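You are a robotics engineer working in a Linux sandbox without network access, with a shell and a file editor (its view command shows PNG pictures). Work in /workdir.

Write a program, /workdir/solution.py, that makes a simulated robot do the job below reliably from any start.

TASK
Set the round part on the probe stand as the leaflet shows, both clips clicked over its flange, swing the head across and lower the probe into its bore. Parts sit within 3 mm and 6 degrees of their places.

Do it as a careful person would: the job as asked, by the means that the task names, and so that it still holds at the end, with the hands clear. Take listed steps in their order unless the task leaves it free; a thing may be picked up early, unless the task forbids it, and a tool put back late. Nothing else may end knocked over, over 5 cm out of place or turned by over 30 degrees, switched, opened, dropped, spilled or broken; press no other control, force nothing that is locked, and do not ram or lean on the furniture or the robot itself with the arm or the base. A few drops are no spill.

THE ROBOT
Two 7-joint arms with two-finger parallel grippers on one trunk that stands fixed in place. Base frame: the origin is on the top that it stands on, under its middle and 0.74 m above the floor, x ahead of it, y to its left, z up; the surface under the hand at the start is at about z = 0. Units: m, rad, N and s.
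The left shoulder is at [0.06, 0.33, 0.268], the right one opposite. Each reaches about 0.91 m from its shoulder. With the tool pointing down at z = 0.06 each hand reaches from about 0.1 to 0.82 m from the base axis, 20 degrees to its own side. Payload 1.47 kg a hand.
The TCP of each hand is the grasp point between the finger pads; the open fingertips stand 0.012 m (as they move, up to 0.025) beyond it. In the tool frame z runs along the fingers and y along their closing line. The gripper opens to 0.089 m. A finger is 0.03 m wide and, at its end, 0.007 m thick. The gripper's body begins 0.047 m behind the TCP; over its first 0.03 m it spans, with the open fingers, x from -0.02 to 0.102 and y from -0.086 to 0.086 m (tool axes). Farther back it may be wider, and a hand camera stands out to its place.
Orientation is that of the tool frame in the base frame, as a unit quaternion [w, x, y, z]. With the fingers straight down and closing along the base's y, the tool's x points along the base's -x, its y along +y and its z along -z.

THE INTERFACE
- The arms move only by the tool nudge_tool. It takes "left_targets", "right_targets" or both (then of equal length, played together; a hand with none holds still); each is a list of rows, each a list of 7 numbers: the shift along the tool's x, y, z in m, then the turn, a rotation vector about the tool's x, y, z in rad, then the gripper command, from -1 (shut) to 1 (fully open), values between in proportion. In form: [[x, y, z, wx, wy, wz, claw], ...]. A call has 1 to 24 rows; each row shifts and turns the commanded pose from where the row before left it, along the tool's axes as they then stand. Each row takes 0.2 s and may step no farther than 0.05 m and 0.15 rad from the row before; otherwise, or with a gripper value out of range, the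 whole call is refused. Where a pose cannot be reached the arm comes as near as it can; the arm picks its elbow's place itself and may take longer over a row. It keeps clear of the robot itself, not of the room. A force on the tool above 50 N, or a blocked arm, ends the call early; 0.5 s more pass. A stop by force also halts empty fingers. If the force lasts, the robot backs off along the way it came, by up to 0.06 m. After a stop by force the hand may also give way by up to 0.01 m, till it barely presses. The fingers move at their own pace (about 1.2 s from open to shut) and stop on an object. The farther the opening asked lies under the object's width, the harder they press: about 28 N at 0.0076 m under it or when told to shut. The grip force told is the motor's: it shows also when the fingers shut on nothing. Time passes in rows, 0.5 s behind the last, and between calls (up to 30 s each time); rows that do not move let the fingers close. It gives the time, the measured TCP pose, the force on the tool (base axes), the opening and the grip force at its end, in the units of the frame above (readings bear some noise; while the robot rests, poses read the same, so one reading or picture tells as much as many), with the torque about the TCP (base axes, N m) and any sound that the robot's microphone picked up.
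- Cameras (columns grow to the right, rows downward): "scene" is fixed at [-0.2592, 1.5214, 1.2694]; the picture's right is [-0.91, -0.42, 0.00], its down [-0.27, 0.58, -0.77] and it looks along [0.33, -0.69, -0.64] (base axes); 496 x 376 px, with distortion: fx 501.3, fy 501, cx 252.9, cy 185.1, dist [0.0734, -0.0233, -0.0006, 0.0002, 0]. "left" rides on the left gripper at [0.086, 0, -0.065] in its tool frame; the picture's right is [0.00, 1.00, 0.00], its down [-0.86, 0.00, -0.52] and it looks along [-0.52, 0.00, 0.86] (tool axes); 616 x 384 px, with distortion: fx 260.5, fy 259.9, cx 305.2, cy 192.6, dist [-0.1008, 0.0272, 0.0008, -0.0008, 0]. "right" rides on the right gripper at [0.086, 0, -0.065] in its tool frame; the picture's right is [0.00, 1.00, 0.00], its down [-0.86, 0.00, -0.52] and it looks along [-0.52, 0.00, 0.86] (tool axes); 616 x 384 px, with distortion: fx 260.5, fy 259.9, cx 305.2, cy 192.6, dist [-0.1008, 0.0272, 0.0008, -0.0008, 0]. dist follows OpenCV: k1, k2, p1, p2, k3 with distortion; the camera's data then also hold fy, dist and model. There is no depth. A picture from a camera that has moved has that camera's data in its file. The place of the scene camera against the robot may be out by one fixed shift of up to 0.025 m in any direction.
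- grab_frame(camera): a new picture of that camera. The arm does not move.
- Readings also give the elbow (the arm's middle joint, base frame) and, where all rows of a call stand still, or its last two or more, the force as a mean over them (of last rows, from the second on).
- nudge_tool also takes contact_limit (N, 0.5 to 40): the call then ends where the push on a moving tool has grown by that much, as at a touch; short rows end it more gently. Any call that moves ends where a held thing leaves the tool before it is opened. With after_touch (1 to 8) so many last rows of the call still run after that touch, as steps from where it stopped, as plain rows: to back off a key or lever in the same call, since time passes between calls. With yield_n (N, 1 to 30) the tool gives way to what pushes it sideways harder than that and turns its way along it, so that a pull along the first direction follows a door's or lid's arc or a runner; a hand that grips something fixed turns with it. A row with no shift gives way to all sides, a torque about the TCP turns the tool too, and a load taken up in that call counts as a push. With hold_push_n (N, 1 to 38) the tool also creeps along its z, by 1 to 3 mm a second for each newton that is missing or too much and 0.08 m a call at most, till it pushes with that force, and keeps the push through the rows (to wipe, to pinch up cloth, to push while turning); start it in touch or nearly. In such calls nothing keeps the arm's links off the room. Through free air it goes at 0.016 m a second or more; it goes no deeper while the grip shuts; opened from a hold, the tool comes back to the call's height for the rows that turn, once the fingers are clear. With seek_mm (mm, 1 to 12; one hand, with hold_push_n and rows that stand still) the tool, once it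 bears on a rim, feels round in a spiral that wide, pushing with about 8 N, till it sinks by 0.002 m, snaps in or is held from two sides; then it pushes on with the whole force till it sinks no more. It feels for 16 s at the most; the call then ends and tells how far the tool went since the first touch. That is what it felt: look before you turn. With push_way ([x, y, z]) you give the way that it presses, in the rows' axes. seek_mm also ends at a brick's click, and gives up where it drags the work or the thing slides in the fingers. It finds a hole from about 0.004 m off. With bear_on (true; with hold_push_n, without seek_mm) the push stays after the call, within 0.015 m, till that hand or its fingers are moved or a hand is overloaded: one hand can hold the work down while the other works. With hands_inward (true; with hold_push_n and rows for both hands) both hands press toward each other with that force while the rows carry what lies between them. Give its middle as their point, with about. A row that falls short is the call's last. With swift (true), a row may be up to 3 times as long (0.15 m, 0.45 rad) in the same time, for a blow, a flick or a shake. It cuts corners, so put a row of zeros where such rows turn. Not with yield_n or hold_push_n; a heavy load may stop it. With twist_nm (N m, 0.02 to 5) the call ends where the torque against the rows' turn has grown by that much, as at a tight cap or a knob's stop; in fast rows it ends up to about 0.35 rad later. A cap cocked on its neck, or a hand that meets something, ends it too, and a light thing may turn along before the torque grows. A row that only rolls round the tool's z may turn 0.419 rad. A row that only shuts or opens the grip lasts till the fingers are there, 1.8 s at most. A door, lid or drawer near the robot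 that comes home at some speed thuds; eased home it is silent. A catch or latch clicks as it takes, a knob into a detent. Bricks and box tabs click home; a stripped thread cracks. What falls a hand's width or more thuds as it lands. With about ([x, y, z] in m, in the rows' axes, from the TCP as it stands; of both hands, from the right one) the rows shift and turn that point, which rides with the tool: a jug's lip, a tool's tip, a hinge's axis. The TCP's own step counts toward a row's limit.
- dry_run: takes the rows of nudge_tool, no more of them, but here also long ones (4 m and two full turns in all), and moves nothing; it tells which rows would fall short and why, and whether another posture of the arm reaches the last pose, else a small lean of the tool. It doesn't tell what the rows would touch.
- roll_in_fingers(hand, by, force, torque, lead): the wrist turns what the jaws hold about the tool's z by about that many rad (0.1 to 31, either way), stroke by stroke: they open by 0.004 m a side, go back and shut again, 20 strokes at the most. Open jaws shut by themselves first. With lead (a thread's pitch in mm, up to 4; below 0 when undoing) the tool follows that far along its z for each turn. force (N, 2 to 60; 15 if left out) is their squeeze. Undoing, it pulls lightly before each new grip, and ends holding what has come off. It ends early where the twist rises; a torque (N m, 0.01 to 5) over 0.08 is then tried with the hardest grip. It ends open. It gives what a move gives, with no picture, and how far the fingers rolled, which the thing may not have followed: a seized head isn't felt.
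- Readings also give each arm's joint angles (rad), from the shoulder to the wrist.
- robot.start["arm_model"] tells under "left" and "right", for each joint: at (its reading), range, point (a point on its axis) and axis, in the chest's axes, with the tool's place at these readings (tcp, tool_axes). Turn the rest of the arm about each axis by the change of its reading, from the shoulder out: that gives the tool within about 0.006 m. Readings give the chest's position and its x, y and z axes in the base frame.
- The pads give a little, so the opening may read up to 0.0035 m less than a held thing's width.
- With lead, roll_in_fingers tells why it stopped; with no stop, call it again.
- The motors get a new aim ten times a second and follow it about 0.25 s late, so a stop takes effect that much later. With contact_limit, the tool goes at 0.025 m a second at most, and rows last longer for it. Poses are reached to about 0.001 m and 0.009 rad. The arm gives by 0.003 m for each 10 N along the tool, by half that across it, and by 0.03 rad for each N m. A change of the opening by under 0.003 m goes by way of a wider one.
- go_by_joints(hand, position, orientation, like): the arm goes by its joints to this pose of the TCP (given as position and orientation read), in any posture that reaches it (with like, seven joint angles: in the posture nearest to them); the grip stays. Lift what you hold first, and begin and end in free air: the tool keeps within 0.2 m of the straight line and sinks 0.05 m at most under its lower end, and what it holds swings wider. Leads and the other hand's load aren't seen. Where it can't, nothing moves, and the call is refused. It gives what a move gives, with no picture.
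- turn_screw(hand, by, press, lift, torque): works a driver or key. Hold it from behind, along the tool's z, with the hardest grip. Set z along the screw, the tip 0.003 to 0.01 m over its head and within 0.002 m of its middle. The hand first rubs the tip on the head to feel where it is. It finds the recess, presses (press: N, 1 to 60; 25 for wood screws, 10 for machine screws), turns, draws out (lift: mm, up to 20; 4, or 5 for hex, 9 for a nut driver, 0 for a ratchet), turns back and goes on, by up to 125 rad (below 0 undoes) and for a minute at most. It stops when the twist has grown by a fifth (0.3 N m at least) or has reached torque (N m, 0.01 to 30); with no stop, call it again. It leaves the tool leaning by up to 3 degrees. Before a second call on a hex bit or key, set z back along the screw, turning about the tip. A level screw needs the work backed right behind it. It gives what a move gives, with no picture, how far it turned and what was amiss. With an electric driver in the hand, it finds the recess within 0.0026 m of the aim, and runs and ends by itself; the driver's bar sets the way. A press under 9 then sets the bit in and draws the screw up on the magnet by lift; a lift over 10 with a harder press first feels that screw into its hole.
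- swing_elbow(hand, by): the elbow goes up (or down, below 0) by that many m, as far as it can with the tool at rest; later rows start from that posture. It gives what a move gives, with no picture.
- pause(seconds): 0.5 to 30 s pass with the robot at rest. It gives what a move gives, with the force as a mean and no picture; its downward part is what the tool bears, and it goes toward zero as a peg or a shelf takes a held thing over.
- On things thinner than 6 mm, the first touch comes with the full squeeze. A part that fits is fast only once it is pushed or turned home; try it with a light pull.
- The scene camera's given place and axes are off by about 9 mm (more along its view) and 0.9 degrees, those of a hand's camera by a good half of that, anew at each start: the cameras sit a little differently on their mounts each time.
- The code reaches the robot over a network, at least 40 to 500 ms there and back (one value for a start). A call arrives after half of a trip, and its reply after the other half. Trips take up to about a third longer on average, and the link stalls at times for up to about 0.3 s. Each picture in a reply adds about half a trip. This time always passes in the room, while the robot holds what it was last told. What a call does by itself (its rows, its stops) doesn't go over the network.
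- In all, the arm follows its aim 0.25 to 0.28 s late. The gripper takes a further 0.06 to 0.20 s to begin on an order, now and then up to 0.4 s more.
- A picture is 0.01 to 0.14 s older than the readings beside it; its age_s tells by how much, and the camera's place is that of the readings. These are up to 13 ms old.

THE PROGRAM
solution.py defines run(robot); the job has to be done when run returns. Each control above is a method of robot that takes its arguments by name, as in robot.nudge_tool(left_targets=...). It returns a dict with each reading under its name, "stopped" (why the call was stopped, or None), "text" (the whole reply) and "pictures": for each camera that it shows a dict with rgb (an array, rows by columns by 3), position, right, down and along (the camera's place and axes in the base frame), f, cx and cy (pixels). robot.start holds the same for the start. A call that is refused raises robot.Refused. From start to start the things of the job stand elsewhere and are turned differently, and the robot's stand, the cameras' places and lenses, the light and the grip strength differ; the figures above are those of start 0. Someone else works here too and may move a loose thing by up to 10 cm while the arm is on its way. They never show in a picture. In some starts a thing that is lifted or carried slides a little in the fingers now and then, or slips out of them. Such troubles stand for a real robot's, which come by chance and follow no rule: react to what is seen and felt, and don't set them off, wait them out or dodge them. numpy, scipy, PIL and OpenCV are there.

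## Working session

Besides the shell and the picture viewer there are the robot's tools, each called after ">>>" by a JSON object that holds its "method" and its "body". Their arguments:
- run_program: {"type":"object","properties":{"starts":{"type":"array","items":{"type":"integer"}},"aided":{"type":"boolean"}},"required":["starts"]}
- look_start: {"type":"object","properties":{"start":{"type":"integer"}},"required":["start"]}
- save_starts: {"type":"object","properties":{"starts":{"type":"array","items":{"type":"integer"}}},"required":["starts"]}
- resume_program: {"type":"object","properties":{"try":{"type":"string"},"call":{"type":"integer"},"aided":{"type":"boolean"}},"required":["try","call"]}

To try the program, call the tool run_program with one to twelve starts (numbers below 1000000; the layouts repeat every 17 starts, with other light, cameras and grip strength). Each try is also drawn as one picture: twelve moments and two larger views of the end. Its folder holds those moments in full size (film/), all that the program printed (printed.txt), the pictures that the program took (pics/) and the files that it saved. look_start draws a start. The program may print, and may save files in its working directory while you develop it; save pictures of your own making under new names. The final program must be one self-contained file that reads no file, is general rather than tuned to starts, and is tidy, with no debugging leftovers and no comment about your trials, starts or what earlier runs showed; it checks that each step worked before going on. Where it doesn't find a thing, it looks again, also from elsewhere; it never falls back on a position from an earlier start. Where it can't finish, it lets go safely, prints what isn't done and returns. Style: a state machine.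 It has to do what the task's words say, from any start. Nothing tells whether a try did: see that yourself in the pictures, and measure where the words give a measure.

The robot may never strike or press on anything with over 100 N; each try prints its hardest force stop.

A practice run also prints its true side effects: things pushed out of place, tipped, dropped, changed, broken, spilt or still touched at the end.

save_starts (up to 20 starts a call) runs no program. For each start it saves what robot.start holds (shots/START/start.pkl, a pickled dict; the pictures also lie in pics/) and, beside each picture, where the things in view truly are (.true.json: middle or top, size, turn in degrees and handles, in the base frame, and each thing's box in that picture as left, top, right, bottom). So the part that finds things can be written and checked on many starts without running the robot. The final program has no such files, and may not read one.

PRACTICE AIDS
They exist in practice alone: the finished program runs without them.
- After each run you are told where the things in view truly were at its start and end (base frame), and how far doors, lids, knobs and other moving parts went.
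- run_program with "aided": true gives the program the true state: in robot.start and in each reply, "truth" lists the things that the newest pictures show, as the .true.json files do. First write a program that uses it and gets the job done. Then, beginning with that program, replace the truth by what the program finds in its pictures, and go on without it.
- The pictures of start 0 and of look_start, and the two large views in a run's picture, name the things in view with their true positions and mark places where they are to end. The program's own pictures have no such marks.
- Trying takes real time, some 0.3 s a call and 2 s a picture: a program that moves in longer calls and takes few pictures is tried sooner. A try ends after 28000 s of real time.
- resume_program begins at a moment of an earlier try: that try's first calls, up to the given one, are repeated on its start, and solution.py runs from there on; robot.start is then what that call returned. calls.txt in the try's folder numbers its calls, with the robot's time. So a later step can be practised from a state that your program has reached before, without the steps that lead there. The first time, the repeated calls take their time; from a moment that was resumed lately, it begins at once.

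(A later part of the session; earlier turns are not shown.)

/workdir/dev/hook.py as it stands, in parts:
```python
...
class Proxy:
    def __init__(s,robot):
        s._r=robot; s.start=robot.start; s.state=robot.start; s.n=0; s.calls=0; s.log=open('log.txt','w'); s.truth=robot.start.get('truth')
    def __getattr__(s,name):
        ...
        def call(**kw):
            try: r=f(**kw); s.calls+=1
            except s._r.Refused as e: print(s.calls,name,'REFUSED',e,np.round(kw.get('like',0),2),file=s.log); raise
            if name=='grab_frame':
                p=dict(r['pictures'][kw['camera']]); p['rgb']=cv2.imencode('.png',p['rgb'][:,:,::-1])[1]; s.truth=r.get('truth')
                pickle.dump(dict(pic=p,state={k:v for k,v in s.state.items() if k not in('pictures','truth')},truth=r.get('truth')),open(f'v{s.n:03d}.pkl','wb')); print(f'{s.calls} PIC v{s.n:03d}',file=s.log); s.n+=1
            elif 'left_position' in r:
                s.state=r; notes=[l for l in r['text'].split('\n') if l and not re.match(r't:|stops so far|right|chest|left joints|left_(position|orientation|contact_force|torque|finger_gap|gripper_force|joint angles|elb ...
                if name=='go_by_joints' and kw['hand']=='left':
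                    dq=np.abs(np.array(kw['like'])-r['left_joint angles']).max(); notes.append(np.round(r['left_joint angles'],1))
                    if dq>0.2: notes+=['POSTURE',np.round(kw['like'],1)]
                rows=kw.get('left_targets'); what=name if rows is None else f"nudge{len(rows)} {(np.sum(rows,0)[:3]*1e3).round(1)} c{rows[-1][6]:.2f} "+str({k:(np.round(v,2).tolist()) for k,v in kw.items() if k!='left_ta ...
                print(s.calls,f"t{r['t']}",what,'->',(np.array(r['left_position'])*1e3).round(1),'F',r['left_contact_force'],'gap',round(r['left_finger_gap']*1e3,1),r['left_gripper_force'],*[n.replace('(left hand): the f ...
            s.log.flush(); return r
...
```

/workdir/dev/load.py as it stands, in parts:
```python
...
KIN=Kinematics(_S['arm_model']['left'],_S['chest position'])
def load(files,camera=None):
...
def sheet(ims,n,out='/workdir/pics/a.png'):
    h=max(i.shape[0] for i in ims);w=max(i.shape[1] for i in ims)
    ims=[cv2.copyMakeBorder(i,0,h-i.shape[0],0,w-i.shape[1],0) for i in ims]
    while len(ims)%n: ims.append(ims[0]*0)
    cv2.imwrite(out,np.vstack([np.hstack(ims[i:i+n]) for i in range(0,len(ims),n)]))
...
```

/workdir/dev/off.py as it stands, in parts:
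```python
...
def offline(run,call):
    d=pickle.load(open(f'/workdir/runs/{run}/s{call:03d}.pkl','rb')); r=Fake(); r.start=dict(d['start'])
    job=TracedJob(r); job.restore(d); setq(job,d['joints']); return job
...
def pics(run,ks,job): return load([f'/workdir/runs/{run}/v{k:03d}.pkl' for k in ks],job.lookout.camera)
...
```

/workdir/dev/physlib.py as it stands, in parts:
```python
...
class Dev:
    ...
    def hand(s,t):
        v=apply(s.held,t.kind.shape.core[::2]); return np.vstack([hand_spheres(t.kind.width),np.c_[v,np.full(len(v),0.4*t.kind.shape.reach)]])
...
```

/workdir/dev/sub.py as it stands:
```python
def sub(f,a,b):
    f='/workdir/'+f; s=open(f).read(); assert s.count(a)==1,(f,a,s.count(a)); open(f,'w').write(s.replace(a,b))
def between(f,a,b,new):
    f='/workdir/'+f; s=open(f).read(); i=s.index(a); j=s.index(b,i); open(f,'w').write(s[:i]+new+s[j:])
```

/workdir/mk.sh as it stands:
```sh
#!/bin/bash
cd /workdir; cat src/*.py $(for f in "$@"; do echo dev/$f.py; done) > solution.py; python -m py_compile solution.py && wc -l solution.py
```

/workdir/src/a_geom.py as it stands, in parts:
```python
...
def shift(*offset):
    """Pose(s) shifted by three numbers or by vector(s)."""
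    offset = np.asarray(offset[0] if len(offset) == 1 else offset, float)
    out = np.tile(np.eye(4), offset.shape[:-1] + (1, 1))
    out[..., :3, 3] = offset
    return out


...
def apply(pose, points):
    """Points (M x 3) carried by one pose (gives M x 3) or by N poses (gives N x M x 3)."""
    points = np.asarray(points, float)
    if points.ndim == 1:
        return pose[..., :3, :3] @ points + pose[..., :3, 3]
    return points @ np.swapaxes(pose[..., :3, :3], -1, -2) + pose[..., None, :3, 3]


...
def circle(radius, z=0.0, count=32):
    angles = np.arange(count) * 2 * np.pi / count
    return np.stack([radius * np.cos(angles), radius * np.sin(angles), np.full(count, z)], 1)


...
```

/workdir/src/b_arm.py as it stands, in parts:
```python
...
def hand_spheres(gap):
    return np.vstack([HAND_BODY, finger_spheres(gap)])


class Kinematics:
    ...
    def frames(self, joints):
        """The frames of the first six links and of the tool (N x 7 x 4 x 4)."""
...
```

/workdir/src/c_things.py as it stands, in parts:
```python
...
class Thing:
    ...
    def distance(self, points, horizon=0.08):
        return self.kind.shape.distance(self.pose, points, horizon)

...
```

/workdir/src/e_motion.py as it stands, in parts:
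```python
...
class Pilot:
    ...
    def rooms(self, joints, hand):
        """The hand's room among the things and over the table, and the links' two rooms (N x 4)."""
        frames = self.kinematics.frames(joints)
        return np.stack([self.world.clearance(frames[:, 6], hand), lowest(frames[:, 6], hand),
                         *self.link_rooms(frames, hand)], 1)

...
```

```bash
cd /workdir && export OMP_NUM_THREADS=1; sed -n '78,79p' runs/029_start42/calls.txt | cut -c1-420; cat > t.py <<'EOF'
exec(open('/workdir/dev/off.py').read())
job=offline('029_start42',70); w=job.world
q0=np.array([0.5,-0.6,-0.1,2.8,-0.5,1.,-1.]); q1=np.array([-0.8,-0.5,-0.2,2.6,0.2,0.9,2.]); qs=np.array([-0.3,-0.3,-0.3,2.5,0.2,1.2,0.8])
Q=np.vstack([np.linspace(q0,q1,11),qs]); hand=hand_spheres(.012)
print(np.c_[KIN.frames(Q)[:,6,:3,3]*1e3,job.pilot.rooms(Q,hand)*1e3].round())
f=KIN.frames(qs); h=apply(f[0,6],hand[:,:3]); d=w.distance(h)-hand[:,3]; print(h[d.argmin()],d.min(),d.argmin())
H=w.clutter; img=(H.field[:,:,30]<0)*120+(H.field[:,:,10]<0)*60+(H.field[:,:,2]<0)*60
img=cv2.resize(np.dstack([img]*3).astype(np.uint8),None,fx=3,fy=3,interpolation=0)
for p,r in zip(h,hand[:,3]): c=(p-H.CORNER)/H.CELL*3; cv2.circle(img,(int(c[1]),int(c[0])),int(r/H.CELL*3),(0,0,255))
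P=pics('029_start42',[1],job); sheet([img[::-1,::-1].copy(),P[0].rgb[:,:,::-1].astype(np.uint8)],2)
EOF
python t.py
```

```text
78 162.5 s go_by_joints
79 165.6 s go_by_joints
[[340. 287. 161.  30. 132.  30.  90.]
 [346. 313. 163.  30. 133.  30.  93.]
 [350. 341. 165.  30. 136.  30.  95.]
 [352. 369. 168.  30. 140.  30.  98.]
 [353. 399. 172.  30. 144.  30. 101.]
 [351. 430. 177.  30. 150.  30. 103.]
 [346. 463. 183.  30. 155.  30. 106.]
 [338. 497. 189.  28. 161.  30. 109.]
 [325. 532. 197.  23. 168.  30. 110.]
 [308. 567. 205.  29. 176.  30. 110.]
 [285. 602. 213.  30. 185.  30. 111.]
 [335. 454. 170.   3. 141.  30. 114.]]
[0.348 0.568 0.208] 0.003265139097959901 17
```

View /workdir/pics/a.png

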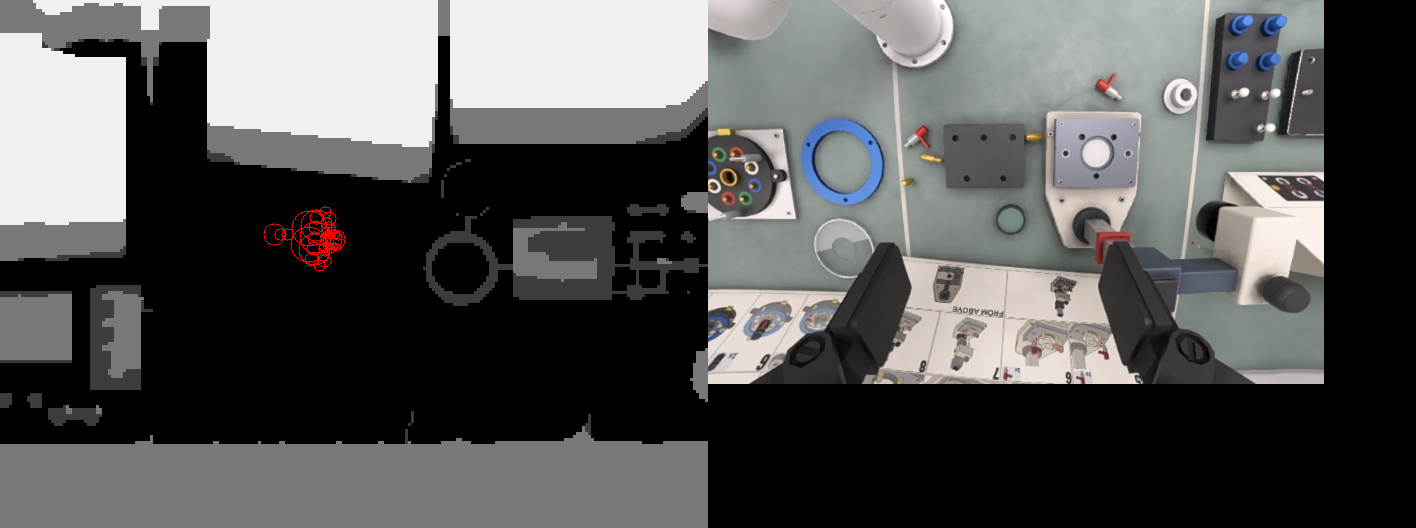

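```bash
cd /workdir && cat > t.py <<'EOF'
exec(open('/workdir/dev/sub.py').read())
sub('dev/hook.py',"""            if name=='grab_frame':
""","""            if name!='grab_frame': pickle.dump((s.calls,name,kw,{k:v for k,v in r.items() if k.startswith('left') or k in('t','text')}),s.raw); s.raw.flush()
            if name=='grab_frame':
""")
sub('dev/hook.py',"s.log=open('log.txt','w');","s.log=open('log.txt','w'); s.raw=open('raw.pkl','wb');")
open('/workdir/dev/off.py','a').write('''
def raw(run):
    f=open(f'/workdir/runs/{run}/raw.pkl','rb'); out={}
    try:
        while True: c=pickle.load(f); out[c[0]]=c[1:]
    except EOFError: return out
def poseof(r):
    T=shift(r['left_position']); T[:3,:3]=Rotation.from_quat(np.roll(r['left_orientation'],-1)).as_matrix(); return T
''')
EOF
python t.py; cat > dev/x.py <<'EOF'
def run(robot):
    s=robot.start; print(s['text'][:900])
    robot.grab_frame(camera='left'); robot.grab_frame(camera='scene')
EOF
./mk.sh hook x
```

```text
2001 solution.py
```

>>> {"method": "resume_program", "body": {"try": "029_start42", "call": 78}}

```text
start 42: the program ran to its end; ended at 164 s after 2 calls; force stops 0; side effects: pr pin1 is still touched; picture: runs/030_start42/film.png
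truly, at the start (base frame, m): glass insert middle [0.379, 0.482, 0.007], turned 31.0 degrees; round part middle [0.168, 0.769, 0.012], turned -67.0 degrees; centring pin middle [0.238, 0.523, 0.012], turned -69.0 degrees; centring pin middle [0.309, 0.311, 0.019], turned 180.0 degrees; centring pin middle [0.272, 0.348, 0.006], turned 166.0 degrees; stage clip middle [0.244, 0.33, 0.007], turned -178.0 degrees; stage clip middle [0.154, 0.651, 0.007], turned -67.0 degrees; blue mandrel middle [0.058, 0.85, 0.025], turned 90.0 degrees; blue mandrel middle [0.112, 0.85, 0.025], turned 90.0 degrees; datum ball middle [0.166, 0.85, 0.031], turned 90.0 degrees; blue mandrel middle [0.058, 0.904, 0.025], turned 90.0 degrees; blue mandrel middle [0.112, 0.904, 0.025], turned 90.0 degrees; small probe head middle [0.37, 0.7, 0.2], slid to 0.0 (shut 0.0, open 0.05); mandrel holder middle [0.139, 0.877, 0.01], turned -90.0 degrees; datum ball middle [0.166, 0.904, 0.031], turned 90.0 degrees; carrying knob middle [-0.01, 0.918, 0.02], turned 90.0 degrees
truly, at the end (base frame, m): glass insert middle [0.264, 0.619, 0.042], turned -100.0 degrees; round part middle [0.168, 0.769, 0.012], turned -67.0 degrees; centring pin middle [0.238, 0.523, 0.012], turned -69.0 degrees; centring pin middle [0.307, 0.293, 0.11], turned -180.0 degrees; centring pin middle [0.272, 0.348, 0.006], turned 166.0 degrees; stage clip middle [0.244, 0.33, 0.007], turned -178.0 degrees; stage clip middle [0.154, 0.651, 0.007], turned -67.0 degrees; blue bezel middle [0.276, 0.188, 0.004], turned -90.0 degrees; pin holder middle [0.269, 0.44, 0.01], turned -90.0 degrees; clear window ring middle [0.436, 0.171, 0.004], turned 90.0 degrees; leaflet middle [0.565, 0.466, 0.133], turned -96.0 degrees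; lamp housing middle [0.292, -0.015, 0.037], turned -90.0 degrees; swivel column middle [0.386, 0.618, 0.118], turned to 0.0 degrees (shut 0.0, open 90.0); small probe head middle [0.37, 0.7, 0.2], slid to 0.0 (shut 0.0, open 0.05); leaflet middle [0.623, -0.015, 0.133], turned -90.0 degrees
truly, parts that move: small probe head slides from 0 (shut) to 50 (open) mm: 0 at the start, 0 to 0 on the way, 0 at the end; swivel column turns from 0 (shut) to 90 (open) degrees: 0 at the start, 0 to 0 on the way, 0 at the end
t: 162.5
left_position: [0.3068, 0.2951, 0.1346]
left_orientation: [0.128, -0.663, 0.728, 0.118]
left_contact_force: [0.4, 0.3, -0.5]
left_torque: [0.03, 0.0, -0.05]
left_finger_gap: 0.0119
left_gripper_force: 28.1
left_joint angles: [0.517, -0.588, -0.113, 2.85, -0.457, 1.045, -0.97]
left_elbow: [-0.0421, 0.3953, 0.5411]
right_position: [0.2498, -0.62, 0.3997]
right_orientation: [0.002, -0.683, 0.731, -0.001]
right_contact_force: [0.1, -0.1, -0.1]
right_torque: [-0.01, -0.02, 0.02]
right_finger_gap: 0.0889
right_gripper_force: 0.1
right_joint angles: [-0.998, -0.412, 0.003, 1.948, 0.005, 1.604, 0.644]
right_elbow: [0.0223, -0.2737, 0.5564]
chest position: [-0.0001, 0.0, 0.268]
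chest axes: [[1.0, 0.0, 0.0], [0.0, 1.0, 0.0], [0.0, 0.0, 1.0]]
```

>>> {"method": "resume_program", "body": {"try": "029_start42", "call": 79}}

```text
start 42: the program ran to its end; ended at 167 s after 2 calls; force stops 1, the hardest at 57 N; side effects: pr pin1 is still touched; pr head is still touched; picture: runs/031_start42/film.png
truly, at the start (base frame, m): glass insert middle [0.379, 0.482, 0.007], turned 31.0 degrees; round part middle [0.168, 0.769, 0.012], turned -67.0 degrees; centring pin middle [0.238, 0.523, 0.012], turned -69.0 degrees; centring pin middle [0.309, 0.311, 0.019], turned 180.0 degrees; centring pin middle [0.272, 0.348, 0.006], turned 166.0 degrees; stage clip middle [0.244, 0.33, 0.007], turned -178.0 degrees; stage clip middle [0.154, 0.651, 0.007], turned -67.0 degrees; blue mandrel middle [0.058, 0.85, 0.025], turned 90.0 degrees; blue mandrel middle [0.112, 0.85, 0.025], turned 90.0 degrees; datum ball middle [0.166, 0.85, 0.031], turned 90.0 degrees; blue mandrel middle [0.058, 0.904, 0.025], turned 90.0 degrees; blue mandrel middle [0.112, 0.904, 0.025], turned 90.0 degrees; small probe head middle [0.37, 0.7, 0.2], slid to 0.0 (shut 0.0, open 0.05); mandrel holder middle [0.139, 0.877, 0.01], turned -90.0 degrees; datum ball middle [0.166, 0.904, 0.031], turned 90.0 degrees; carrying knob middle [-0.01, 0.918, 0.02], turned 90.0 degrees
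truly, at the end (base frame, m): glass insert middle [0.264, 0.619, 0.042], turned -100.0 degrees; round part middle [0.168, 0.769, 0.012], turned -67.0 degrees; centring pin middle [0.238, 0.523, 0.012], turned -69.0 degrees; centring pin middle [0.338, 0.47, 0.159], turned 1.0 degrees; centring pin middle [0.272, 0.348, 0.006], turned 166.0 degrees; stage clip middle [0.244, 0.33, 0.007], turned -178.0 degrees; stage clip middle [0.154, 0.651, 0.007], turned -67.0 degrees; swivel column middle [0.386, 0.618, 0.118], turned to 0.3 degrees (shut 0.0, open 90.0); pin holder middle [0.269, 0.44, 0.01], turned -90.0 degrees; small probe head middle [0.37, 0.7, 0.199], slid to 0.0011 (shut 0.0, open 0.05); leaflet middle [0.565, 0.466, 0.133], turned -96.0 degrees; blue bezel middle [0.276, 0.188, 0.004], turned -90.0 degrees; clear window ring middle [0.436, 0.171, 0.004], turned 90.0 degrees; datum ball middle [0.166, 0.85, 0.031], turned 90.0 degrees
truly, parts that move: small probe head slides from 0 (shut) to 50 (open) mm: 0 at the start, 0 to 1.1 on the way, 1.1 at the end; swivel column turns from 0 (shut) to 90 (open) degrees: 0 at the start, 0 to 2.8 on the way, 0.3 at the end
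t: 165.6
left_position: [0.3392, 0.4677, 0.1839]
left_orientation: [0.101, 0.717, 0.676, -0.135]
left_contact_force: [0.7, -0.2, -1.7]
left_torque: [0.05, 0.04, -0.07]
left_finger_gap: 0.0119
left_gripper_force: 28.1
left_joint angles: [-0.33, -0.307, -0.276, 2.461, 0.173, 1.216, 0.848]
left_elbow: [0.0159, 0.3313, 0.5631]
right_position: [0.2496, -0.6198, 0.3998]
right_orientation: [0.002, -0.682, 0.731, -0.001]
right_contact_force: [-0.2, -0.3, -0.2]
right_torque: [0.01, -0.05, 0.02]
right_finger_gap: 0.0889
right_gripper_force: 0.1
right_joint angles: [-0.998, -0.412, 0.003, 1.95, 0.005, 1.604, 0.644]
right_elbow: [0.0223, -0.2737, 0.5564]
chest position: [-0.0001, 0.0, 0.268]
chest axes: [[1.0, 0.0001, -0.0001], [-0.0001, 1.0, 0.0], [0.0001, 0.0, 1.0]]
stops so far: 1, the hardest at 57 N
stopped (left hand): the force on the tool passed its limit at 57 N (the readings are from after
```

```bash
cd /workdir && wc -l src/*.py && cat mk.sh && ls runs | tail -30
```

```text
  167 src/a_geom.py
  129 src/b_arm.py
  157 src/c_things.py
   93 src/d_world.py
  261 src/e_motion.py
  322 src/f_vision.py
   59 src/g_lookout.py
  283 src/h_grasp.py
  178 src/i_fitter.py
  318 src/j_job.py
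 1967 total
#!/bin/bash
cd /workdir; cat src/*.py $(for f in "$@"; do echo dev/$f.py; done) > solution.py; python -m py_compile solution.py && wc -l solution.py
021_start25
022_start26
022_start27
022_start28
022_start29
022_start30
022_start31
022_start32
022_start33
023_start36
023_start38
023_start39
023_start43
024_start4
025_start4
026_start38
026_start39
026_start40
026_start43
027_start38
027_start43
028_start4
029_start34
029_start35
029_start39
029_start40
029_start42
029_start44
030_start42
031_start42
```

```bash
cd /workdir && cat src/a_geom.py src/b_arm.py
```

```text
"""Mount the round part on the probe stand, clip it, swing the head across and lower the probe.

Units are m, rad, N and s.  A pose is a 4 x 4 matrix; unless named otherwise it is in the base frame.
"""
import contextlib
import copy
import itertools
import re
from dataclasses import dataclass, replace
from functools import cached_property

import cv2
import numpy as np
from scipy import ndimage
from scipy.linalg import block_diag
from scipy.spatial.transform import Rotation

MM = 0.001
DEG = np.pi / 180
UP = np.array([0.0, 0.0, 1.0])


class Setback(Exception):
    """A step did not work out; the state machine may try it again."""


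class NoWay(Setback):
    """The arm cannot get to a pose; another one may do."""


# ---------------------------------------------------------------- poses

def turn(axis, angle):
    """Pose(s) turned about the axis 0, 1 or 2."""
    angle = np.asarray(angle, float)
    i, j = (axis + 1) % 3, (axis + 2) % 3
    out = np.tile(np.eye(4), angle.shape + (1, 1))
    out[..., i, i] = out[..., j, j] = np.cos(angle)
    out[..., j, i] = np.sin(angle)
    out[..., i, j] = -np.sin(angle)
    return out


def shift(*offset):
    """Pose(s) shifted by three numbers or by vector(s)."""
    offset = np.asarray(offset[0] if len(offset) == 1 else offset, float)
    out = np.tile(np.eye(4), offset.shape[:-1] + (1, 1))
    out[..., :3, 3] = offset
    return out


def motion(step):
    """Pose(s) from six numbers: a shift and a rotation vector."""
    step = np.array(step, float)
    out = shift(step[..., :3])
    out[..., :3, :3] = Rotation.from_rotvec(step[..., 3:].reshape(-1, 3)).as_matrix().reshape(step.shape[:-1] + (3, 3))
    return out


def inverse(pose):
    return np.linalg.inv(pose)


def difference(start, end):
    """The six numbers that lead from one pose to another, in the first one's axes."""
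    step = inverse(start) @ end
    return np.concatenate([step[:3, 3], Rotation.from_matrix(step[:3, :3]).as_rotvec()])


def apply(pose, points):
    """Points (M x 3) carried by one pose (gives M x 3) or by N poses (gives N x M x 3)."""
    points = np.asarray(points, float)
    if points.ndim == 1:
        return pose[..., :3, :3] @ points + pose[..., :3, 3]
    return points @ np.swapaxes(pose[..., :3, :3], -1, -2) + pose[..., None, :3, 3]


def length(vectors):
    return np.sqrt(np.einsum("...i,...i", vectors, vectors))


def extent(points):
    """The lowest and the highest corner of the box round some points (M x 3)."""
    columns = np.ascontiguousarray(points.T)
    return columns.min(1, initial=np.inf), columns.max(1, initial=-np.inf)


def wrap(angle):
    return (angle + np.pi) % (2 * np.pi) - np.pi


def heading(vector):
    return np.arctan2(vector[..., 1], vector[..., 0])


def ramp(values, zero, one):
    return np.clip((values - zero) / (one - zero), 0, 1)


def circle(radius, z=0.0, count=32):
    angles = np.arange(count) * 2 * np.pi / count
    return np.stack([radius * np.cos(angles), radius * np.sin(angles), np.full(count, z)], 1)


# ---------------------------------------------------------------- shapes

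class Box:
    """A box between two corners (given in mm)."""

    def __init__(self, low, high, colour=None):
        self.low, self.high, self.colour = np.array(low) * MM, np.array(high) * MM, colour
        self.vertices = np.array(list(itertools.product(*zip(self.low, self.high))))

    def distance(self, points):
        beyond = np.maximum(self.low - points, points - self.high)
        most = np.maximum(np.maximum(beyond[..., 0], beyond[..., 1]), beyond[..., 2])
        return length(np.maximum(beyond, 0)) + np.minimum(most, 0)


class Round:
    """An upright cylinder or cone between two heights (given in mm)."""

    def __init__(self, heights, radii, colour=None, at=(0, 0)):
        self.heights, self.radii = np.array(heights) * MM, np.broadcast_to(radii, 2) * MM
        self.at, self.colour = np.array([*at, 0]) * MM, colour
        self.vertices = np.vstack([circle(r, z) for r, z in zip(self.radii, self.heights)]) + self.at

    def distance(self, points):
        z = points[..., 2]
        out = length(points[..., :2] - self.at[:2]) - np.interp(z, self.heights, self.radii)
        over = np.maximum(self.heights[0] - z, z - self.heights[1])
        return np.sqrt(np.maximum(out, 0) ** 2 + np.maximum(over, 0) ** 2) + np.minimum(np.maximum(out, over), 0)


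class Shape:
    """A rigid body made of convex pieces."""

    def __init__(self, *pieces):
        self.pieces = pieces
        self.vertices = np.vstack([piece.vertices for piece in pieces])
        self.middle = (self.vertices.min(0) + self.vertices.max(0)) / 2
        self.reach = length(self.vertices - self.middle).max()
        self.bounds = np.array([[piece.vertices.min(0), piece.vertices.max(0)] for piece in pieces])
        self.core = np.vstack([0.4 * p.vertices[::len(p.vertices) // 8] + 0.6 * p.vertices.mean(0) for p in pieces])

    def distance(self, pose, points, horizon):
        """Distance of points (M x 3) from the body; those beyond the horizon read as the horizon."""
        out = np.full(len(points), horizon)
        near = length(points - apply(pose, self.middle)) < self.reach + horizon
        if near.any():
            local = (points[near] - pose[:3, 3]) @ pose[:3, :3]
            low, high = extent(local)
            gaps = length(np.maximum(np.maximum(self.bounds[:, 0] - high, low - self.bounds[:, 1]), 0))
            out[near] = np.min([out[near]] + [p.distance(local) for p, gap in zip(self.pieces, gaps) if gap < horizon], 0)
        return out


def spheres(*chains):
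    """Rows of centre and radius from chains of (from, to, radius, count), given in mm."""
    return np.array([[*centre, radius] for start, end, radius, count in chains
                     for centre in np.linspace(start, end, count)]) * MM



def lowest(poses, body):
    """How high a body of spheres is over the table at each of some poses."""
    return (poses[..., 2, :3] @ body[:, :3].T - body[:, 3]).min(-1) + poses[..., 2, 3]

# ---------------------------------------------------------------- the robot's build

FULL_GAP = 0.0888
PAD_HALF_WIDTH, PAD_LENGTH, PAD_THICKNESS = 0.015, 0.038, 0.007
UPPER_ARM, FOREARM, WRIST = (0.0525, 0, 0.293), (-0.0775, 0, 0.3425), (-0.076, 0, 0.247)
HAND_BODY = spheres(((14, -42, -57), (14, 42, -57), 14, 5), ((-14, -42, -57), (-14, 42, -57), 14, 5),
                    ((0, -24, -85), (0, 24, -85), 32, 3), ((0, -16, -120), (0, 16, -120), 36, 2),
                    ((-45, 0, -90), (-45, 0, -106), 20, 2), ((92, 0, -78), (92, 0, -78), 23, 1),
                    ((70, 0, -100), (50, 0, -113), 12, 2))
LINKS = {1: spheres(((0, 10, 0), (0, -75, 0), 47, 3), ((0, -80, 50), (0, -75, 105), 42, 2),
                    ((0, -35, 120), (0, 0, 125), 45, 2), ((0, 0, 165), (0, 0, 200), 45, 2)),
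         2: spheres(((-35, -12, -60), (0, -35, 0), 45, 3)),
         3: spheres(((0, 10, 0), (0, 80, 0), 43, 3), ((-25, 75, 35), (-70, 65, 100), 40, 3),
                    ((-77, 20, 120), (-77, 0, 185), 40, 3)),
         4: spheres(((0, 10, -135), (0, 60, -85), 35, 3), ((0, 65, -45), (0, 65, 0), 34, 2)),
         5: spheres(((0, 25, 0), (0, -40, 0), 37, 3), ((-38, -20, 0), (-38, -20, 35), 36, 2),
                    ((-76, 0, -3), (-76, 0, 95), 40, 4))}
PEDESTAL = Shape(Round((0, 12), 64), Round((12, 270), (46, 52)), Box((-85, -25, 10), (-40, 25, 50)))
MAST = Shape(Round((0, 110), 52), Box((-145, -35, 85), (85, 35, 125)), Box((-70, -20, 120), (20, 20, 330)),
             Box((-120, -20, 330), (-30, 20, 540)), Box((-180, -20, 540), (-80, 20, 800)))


def fingertip(gap):
    """How far the fingertips stand beyond the TCP: the fingers swing on parallel links."""
    return np.sqrt(0.055 ** 2 - (gap / 2 - 0.0089) ** 2) - 0.030


def finger_spheres(gap, fine=False):
    """Both fingers with their knuckles; the fine model follows the pads to about a millimetre."""
    y, z = gap / 2 / MM, fingertip(gap) / MM
    chains = [((-7, y + 11, z - 43), (7, y + 11, z - 43), 10, 2),
              ((0, y + 26, z - 58), (0, 50 + 0.62 * y, z - 72), 13, 2)]
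    if fine:
        chains += [((-12, y + 3.5, z - back), (12, y + 3.5, z - back), 3.5, 7) for back in (3.5, 8, 13, 19, 26, 33)]
        chains += [((-14, y + out, z - 1), (14, y + out, z - 1), 1, 7) for out in (1, 6)]
        chains += [((x, y + 9, z - 9), (x, y + 9, z - 30), 4, 4) for x in (-5, 5)]
    else:
        chains += [((x, y + 5, z - 7), (x, y + 5, z - 27), 9, 3) for x in (-8, 8)]
    one = spheres(*chains)
    return np.vstack([one, one * [1, -1, 1, 1]])


def hand_spheres(gap):
    return np.vstack([HAND_BODY, finger_spheres(gap)])


class Kinematics:
    """One arm: seven joints that turn in turn about z and y when it stands straight up."""

    def __init__(self, model, chest):
        self.shoulder = np.array(model["point"][0]) + chest
        self.sense = np.where(np.arange(7) % 2, 1, np.sign(model["axis"][0][2]))
        self.low, self.high = np.array(model["range"]).T
        self.base = shift(self.shoulder * [1, 1, 0])
        self.owner = np.concatenate([np.full(len(s), joint) for joint, s in LINKS.items()])

    def frames(self, joints):
        """The frames of the first six links and of the tool (N x 7 x 4 x 4)."""
        joints = np.atleast_2d(joints) * self.sense
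        offsets = {0: self.shoulder, 2: UPPER_ARM, 4: FOREARM, 6: WRIST}
        frame, out = np.eye(4), []
        for j in range(7):
            step = turn(1 if j % 2 else 2, joints[:, j] + (np.pi if j == 6 else 0))
            if j == 2:
                frame = frame @ step @ shift(offsets[j])
            else:
                frame = frame @ shift(offsets[j]) @ step if j in offsets else frame @ step
            out.append(frame)
        return np.stack(out, 1)

    def postures(self, pose, last=np.linspace(-2.9, 2.9, 88)):
        """The postures that reach a tool pose, for a row of angles of the last joint."""
        hand = pose @ turn(2, np.pi - last * self.sense[6])
        to_wrist = apply(hand, -np.array(WRIST)) - self.shoulder
        hand, hinge = hand[:, :3, :3], hand[:, :3, 1]
        upper, fore = length(UPPER_ARM), length(FOREARM)
        straight = np.arctan2(UPPER_ARM[0], UPPER_ARM[2]) - np.arctan2(FOREARM[0], FOREARM[2])
        found = []
        with np.errstate(invalid="ignore"):
            elbow = straight + np.arccos((length(to_wrist) ** 2 - upper ** 2 - fore ** 2) / (2 * upper * fore))
            unbend = turn(1, -elbow)[:, :3, :3]
            local = unbend @ UPPER_ARM + FOREARM
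            flat = to_wrist - (to_wrist * hinge).sum(1, keepdims=True) * hinge
            span = length(flat)[:, None]
            cosine = local[:, 2:] / span
            for side in (1, -1):
                z = (cosine * flat + side * np.sqrt(1 - cosine ** 2) * np.cross(hinge, flat)) / span
                x = (to_wrist - local[:, 2:] * z) / local[:, :1]
                forearm = np.stack([x, np.cross(z, x), z], 2)
                arm, wrist = forearm @ unbend, forearm.transpose(0, 2, 1) @ hand
                for way in (1, -1):
                    found.append(np.stack([
                        heading(way * arm[:, :, 2]), way * np.arccos(np.clip(arm[:, 2, 2], -1, 1)),
                        np.arctan2(way * arm[:, 2, 1], -way * arm[:, 2, 0]), elbow,
                        np.arctan2(-wrist[:, 0, 1], wrist[:, 1, 1]), np.arctan2(-wrist[:, 2, 0], wrist[:, 2, 2]),
                        last * self.sense[6]], 1) * self.sense)
            found = np.concatenate(found)
            return found[self.slack(found) > 0.02]

    def slack(self, joints):
        """How far the joints are from the nearest end of their ranges."""
        return np.minimum(joints - self.low, self.high - joints).min(-1)

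    def link_spheres(self, frames):
        """Centres (N x M x 3) and radii of the spheres that fill the links."""
        centres = np.concatenate([apply(frames[:, joint], s[:, :3]) for joint, s in LINKS.items()], 1)
        return centres, np.concatenate([s[:, 3] for s in LINKS.values()])

    def pedestal_room(self, centres, radii):
        return (PEDESTAL.pieces[1].distance(centres - self.base[:3, 3]) - radii).min(-1)

    def hand_room(self, poses, hand):
        """Room to spare between the hand and the pedestal.  The controller keeps a berth, less for the fingers."""
        return self.pedestal_room(apply(poses, hand[:, :3]), hand[:, 3] + np.where(hand[:, 2] > -0.03, 0.014, 0.024))

    def self_room(self, frames, hand):
        """Room to spare between the outer end of the arm and its own pedestal and upper links."""
        centres, radii = self.link_spheres(frames)
        wrist = self.owner >= 4
        room = np.minimum(self.hand_room(frames[:, 6], hand), self.pedestal_room(centres[:, wrist], radii[wrist] + 0.028))
        centres = np.concatenate([centres, apply(frames[:, 6], hand[:, :3])], 1)
        radii = np.concatenate([radii, hand[:, 3]])
        owner = np.concatenate([self.owner, np.full(len(hand), 6)])
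        for first, second in ((owner <= 2, owner >= 4), (owner == 3, owner == 6)):
            a, b = centres[:, first], centres[:, second]
            square = (a * a).sum(-1)[:, :, None] + (b * b).sum(-1)[:, None] - 2 * a @ b.transpose(0, 2, 1)
            room = np.minimum(room, (np.sqrt(square) - radii[first, None] - radii[second]).min((1, 2)) - 0.03)
        return room
```

```bash
cd /workdir && cat src/c_things.py src/d_world.py
```

```text
# ---------------------------------------------------------------- the things of the job

@dataclass(eq=False)
class Kind:
    """What a thing of the job looks like and where the fingers take it.  Its z axis is its own upright."""
    name: str
    shape: Shape
    hint: dict = None       # colour: points round the anchor that show it, however the thing is turned
    samples: dict = None    # colour: points of the thing's own frame that show it
    marks: tuple = ()       # flat circles that show from above
    anchor: float = 0.0     # height of a point on the axis; things that may lie any way have one
    waists: tuple = ()      # the pieces that the fingers can take; only the first will do for seating it
    is_round: bool = False
    count: int = 1


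@dataclass(eq=False)
class Thing:
    kind: Kind
    pose: np.ndarray
    quality: float = 1.0    # how well it fitted the pictures
    troubles: int = 0       # how often it could not be moved as planned

    @property
    def middle(self):
        return self.pose[:3, :3] @ self.kind.shape.middle + self.pose[:3, 3]

    def distance(self, points, horizon=0.08):
        return self.kind.shape.distance(self.pose, points, horizon)

    @property
    def is_upright(self):
        return self.pose[2, 2] > np.cos(15 * DEG)

    def overlaps(self, other):
        return (other.distance(apply(self.pose, self.kind.shape.core)) < 0).any()


def rings(*rows):
    """Points on circles given as (radius in mm, height in mm, count)."""
    return np.vstack([circle(radius * MM, z * MM, count) for radius, z, count in rows])


def lattice(xs, ys, zs):
    return np.array(list(itertools.product(xs, ys, zs))) * MM


def ball(radius):
    """A middle and six points round it, at a radius in mm."""
    return np.vstack([np.zeros(3), np.eye(3), -np.eye(3)]) * radius * MM


def mark(radius, z, colour, at=(0, 0)):
    return Round((z, z), radius, colour, at)


STAGE_TOP, RECESS_FLOOR, HOLDER_TOP, PEG_LENGTH = 0.040, 0.035, 0.020, 0.012
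PIN_HOLES = ((35.6, 0), (-25.2, 25.2), (-25.2, -25.2))
SOCKETS = ((0, 50), (0, -50))
HOLDER_HOLES = ((-29.5, -46), (-29.5, 0), (-29.5, 46), (36.4, -30), (36.4, 30))

STAND = Kind(
    "stand",
    Shape(Box((-54, -66, 20), (54, 66, 40)), Box((-67, -76, 0), (80, 76, 20)), Box((80, -68, 0), (110, 68, 20)),
          Box((110, -55, 0), (140, 55, 20)), Box((140, -42, 0), (166, 42, 20)), Round((20, 36), 32, at=(122, 0)),
          Round((36, 237), 24, at=(122, 0)), Round((113, 128), 30, at=(122, 0))),
    hint={"pale": rings((13, 35, 8)), "slate": rings((42, 40, 12))},
    samples={"pale": np.vstack([rings((18, 35, 8)), lattice([72], [-62, -35, 35, 62], [20])]),
             "slate": np.vstack([lattice([-48, 48], [-45, -20, 20, 45], [40]), lattice([-25, 25], [-60, 60], [40])]),
             "dark": np.array([(*at, 40) for at in PIN_HOLES + SOCKETS]) * MM},
    marks=(mark(22, 34.8, "pale"), mark(27, 40, "dark"), *(mark(4.6, 40, "dark", at) for at in PIN_HOLES),
           *(mark(6.65, 40, "pale", at) for at in SOCKETS), *(mark(4.4, 40, "dark", at) for at in SOCKETS),
           *(mark(3, 40, "pale", at) for at in itertools.product((-45, 45), (-57, 57)))))

COLUMN, KNOB = shift(0.122, 0, 0), Round((223, 251), 15, "dark", at=(0, 122))
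PARKED, ASIDE, ACROSS, STROKE = 0.0, 40 * DEG, 90 * DEG, 0.050
HEAD = Kind(
    "head",
    Shape(Box((-27, -27, 176), (27, 27, 228)), Box((-13, 25, 186), (13, 100, 218)),
          Box((-70, 96, 183), (24, 146, 224), "pale"), Box((-70, 96, 177), (24, 148, 226)),
          Round((137, 177), 25, at=(-42, 122)), Round((135, 177), 9, at=(0, 122)), Round((112, 135), 3, at=(0, 122)),
          Round((226, 252), 15, at=(0, 122))),
    samples={"pale": lattice([-63, -45, -28], [101, 122, 143], [226]),
             "dark": rings((10, 250, 8)) + KNOB.at, "slate": lattice([-8, 8], [40, 60, 80], [218])},
    marks=(KNOB,))

HOLDER = Kind(
    "holder", Shape(Box((-52, -65, 0), (52, 65, 20), "dark")),
    hint={"dark": rings((20, 20, 6), (45, 20, 12)), "table": rings((95, 0, 12))},
    samples={"dark": lattice([-47, 0, 47], [-60, -20, 20, 60], [20]),
             "table": np.vstack([lattice([-60, 60], [-45, 0, 45], [10]), lattice([-35, 0, 35], [-73, 73], [10])]),
             "pit": np.array([(*at, 20) for at in HOLDER_HOLES]) * MM},
    marks=tuple(mark(5, 20, "dark", at) for at in HOLDER_HOLES))

GLASS_RING = Round((0, 14), 26, "dark")
GLASS_LOOK = {"dark": rings((24.2, 13, 16)), "glass": rings((8, 14, 4), (17, 14, 8)), "light": rings((36, 7, 8))}
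GLASS = Kind("glass insert", Shape(GLASS_RING), GLASS_LOOK, GLASS_LOOK, marks=(mark(22.3, 14, "light"),),
             waists=(GLASS_RING,), is_round=True)

FLANGE, BOSS = Round((0, 8), 29), Round((8, 24), 18.3, "pale")
PART_LOOK = {"pale": rings((25.5, 8, 12), (14, 24, 8)), "dull": rings((36, 4, 12))}
PART = Kind("round part", Shape(FLANGE, mark(29, 8, "pale"), BOSS), PART_LOOK, PART_LOOK,
            marks=(mark(18.3, 24, "pale"), mark(10, 24, "dark")), waists=(BOSS,), is_round=True)

PIN_BODY = Round((12, 30), 6, "brass")
PIN = Kind("centring pin", Shape(Round((0, 12), 4, "brass"), PIN_BODY, Round((30, 37), (6, 3.5), "brass")),
           hint={"brass": ball(4)},
           samples={"brass": rings((2.5, 1.5, 4), (2.5, 7, 3), (4.5, 14, 5), (4.5, 21, 5), (4.5, 29, 5), (2, 35.5, 4))},
           anchor=0.021, waists=(PIN_BODY,), is_round=True, count=3)

SHANK, CAP = Round((12, 30), 6.25, "steel"), Round((33, 48), 8, "red")
CLIP = Kind("clip", Shape(Round((0, 12), 4, "steel"), SHANK, Box((-6, -6, 30), (27, 6, 33), "red"), CAP),
            hint={"red": ball(6)},
            samples={"red": np.vstack([rings((6.5, 35, 6), (6.5, 46.5, 6)), lattice([13, 19, 25], [-4.5, 4.5], [31.5])]),
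                     "other": rings((2.5, 1.5, 3), (2.5, 7, 3), (4.5, 14, 4), (4.5, 22, 4))},
            anchor=0.040, waists=(CAP, SHANK), count=2)


@dataclass(eq=False)
class Seat:
    """A place for a thing to go."""
    name: str
    kind: Kind
    pose: np.ndarray
    depth: float = 0.0      # how far above its place the thing may meet a rim
    drop: float = 0.0       # how much of that depth it may slide down by itself
    any_spin: bool = True
    clicks: bool = False
    thing: Thing = None     # what has been seen to sit in it

    def is_met_by(self, pose):
        middle = shift(self.kind.shape.middle)
        off = difference(self.pose @ middle, pose @ middle)
        return length(off[:3]) < 2.5 * MM and length(off[3:5]) < 5.5 * DEG and (self.any_spin or abs(off[5]) < 4.5 * DEG)

    def is_taken_by(self, thing):
        return thing.distance(apply(self.pose, [[0, 0, self.depth + 5 * MM]]))[0] < 3 * MM


def holes_of(holder, kind):
    return [Seat("the holder", kind, holder.pose @ shift(x * MM, y * MM, HOLDER_TOP - PEG_LENGTH), PEG_LENGTH, 6 * MM)
            for x, y in HOLDER_HOLES]


def leaflet(stand):
    """The seats on the stand, in the order in which the leaflet fills them."""
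    def on_stage(at, z):
        return stand @ shift(at[0] * MM, at[1] * MM, z)

    floor = STAGE_TOP - PEG_LENGTH
    return [Seat("the glass insert", GLASS, on_stage((0, 0), RECESS_FLOOR), STAGE_TOP - RECESS_FLOOR, 4 * MM),
            *(Seat(f"centring pin {k + 1}", PIN, on_stage(at, floor), PEG_LENGTH, 6 * MM) for k, at in enumerate(PIN_HOLES)),
            Seat("the round part", PART, on_stage((0, 0), RECESS_FLOOR + 0.014), 0.016),
            *(Seat(f"the {side} clip", CLIP, on_stage(at, floor) @ turn(2, heading(-np.array(at))), PEG_LENGTH, any_spin=False, clicks=True)
              for side, at in zip(("left", "right"), SOCKETS))]


# ---------------------------------------------------------------- the known world

class Clutter:
    """Whatever else stands on the table, as heights over a grid; what has not been seen counts as full."""

    CELL, CORNER, CELLS = 0.006, np.array([-0.24, -0.3, 0.0]), (176, 236, 62)
    TALLEST = 0.276         # of the leaflets
    KIT_HEIGHT = 0.084      # of the parts and fixtures of other jobs
    STEEPEST = 2.2          # slope of a leaflet, which leans away from the robot

    def __init__(self):
        self.ground = self.CORNER + self.CELL * np.moveaxis(np.indices(self.CELLS[:2] + (1,))[..., 0], 0, -1)
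        self.heights = np.full(self.CELLS[:2], self.TALLEST)
        self.rebuild()

    def carve(self, picture):
        """Whatever lies on a line of sight to bare table is empty."""
        bare = (picture.colours["table"] > 0.5).astype(np.uint8)
        bare = cv2.dilate(cv2.erode(bare, np.ones((5, 5))), np.ones((3, 3)))
        for z in np.concatenate([np.arange(0, 8), np.arange(8, self.TALLEST / self.CELL, 2)]) * self.CELL:
            higher = self.heights > z
            pixels = (picture.project(self.ground[higher] + z * UP) + 0.5).clip(0, picture.camera.size - 1).astype(int)
            self.heights[higher] = np.where(bare[pixels[:, 1], pixels[:, 0]], z, self.heights[higher])

    def make_room(self, thing):
        """A thing that is known by its shape is no clutter."""
        near = thing.distance((self.ground + 5 * MM * UP).reshape(-1, 3)) < 0.016
        self.heights[near.reshape(self.heights.shape)] = 0

    def leaflet_faces(self, heights):
        """Heights that cover the leaflets.  Their ends overhang, so each rises from its foot whatever shows under it."""
        tall = ndimage.binary_opening((heights > 2 * self.KIT_HEIGHT) & (self.ground[..., 0] > 0.25), np.ones((9, 9)))
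        foot = ndimage.binary_dilation(tall, np.ones((1, 3)), 25, mask=heights > 0)
        foot = ndimage.binary_dilation(foot, np.ones((3, 3)), 8, mask=heights > 0)
        faces = np.zeros_like(heights)
        for behind in range(36):
            faces[behind:][foot[:len(foot) - behind]] = self.STEEPEST * (behind + 2) * self.CELL
        return ndimage.maximum_filter1d(faces, 5).clip(0, self.TALLEST)

    def rebuild(self):
        """Work out the distances anew.  Low, narrow strips are tape; narrow slits come from green in drawings."""
        heights = np.where(self.heights > 0.015, self.heights, ndimage.grey_opening(self.heights, (3, 3)))
        heights = ndimage.grey_closing(heights, (5, 5))
        heights = np.maximum(np.minimum(heights, self.KIT_HEIGHT), self.leaflet_faces(heights))
        free = np.arange(self.CELLS[2]) * self.CELL >= heights[..., None] - MM
        self.field = (ndimage.distance_transform_edt(free) * self.CELL - 3 * MM).astype(np.float32)

    def distance(self, points):
        return ndimage.map_coordinates(self.field, ((points - self.CORNER) / self.CELL).T, order=1, mode="nearest")


class World:
    """The table, the things whose places are known, and the clutter."""

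    FAR_SIDE, RIGHT_SIDE = 0.72, -0.24      # beyond these are the wall and the other arm

    def __init__(self, base):
        self.things = [Thing(Kind("mast", MAST), np.eye(4)), Thing(Kind("pedestal", PEDESTAL), base)]
        self.clutter = Clutter()
        self.snags = []     # tool poses at which something went wrong

    def update_clutter(self, pictures):
        for picture in pictures:
            self.clutter.carve(picture)
        for thing in self.things:
            self.clutter.make_room(thing)
        self.clutter.rebuild()

    def altered(self, without=(), added=()):
        """The same world with some things taken out or put in."""
        other = copy.copy(self)
        other.things = [thing for thing in self.things if thing not in without] + list(added)
        return other

    def distance(self, points, horizon=0.09):
        """Distance of points (... x 3) from everything that stands on the table."""
        flat = points.reshape(-1, 3)
        out = np.minimum(self.clutter.distance(flat), np.minimum(self.FAR_SIDE - flat[:, 0], flat[:, 1] - self.RIGHT_SIDE))
        middles = np.array([thing.middle for thing in self.things])
        for thing, gap in zip(self.things, length(middles - middles.clip(*extent(flat)))):
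            if gap < thing.kind.shape.reach + horizon:
                out = np.minimum(out, thing.distance(flat, horizon))
        return out.reshape(points.shape[:-1])

    def room_round(self, centres, radii):
        """The least room round each set of spheres (... x M)."""
        return (self.distance(centres, radii.max() + 0.03) - radii).min(-1)

    def clearance(self, poses, body):
        """The least room round a body of spheres at each of some poses."""
        return self.room_round(apply(poses, body[:, :3]), body[:, 3])
```

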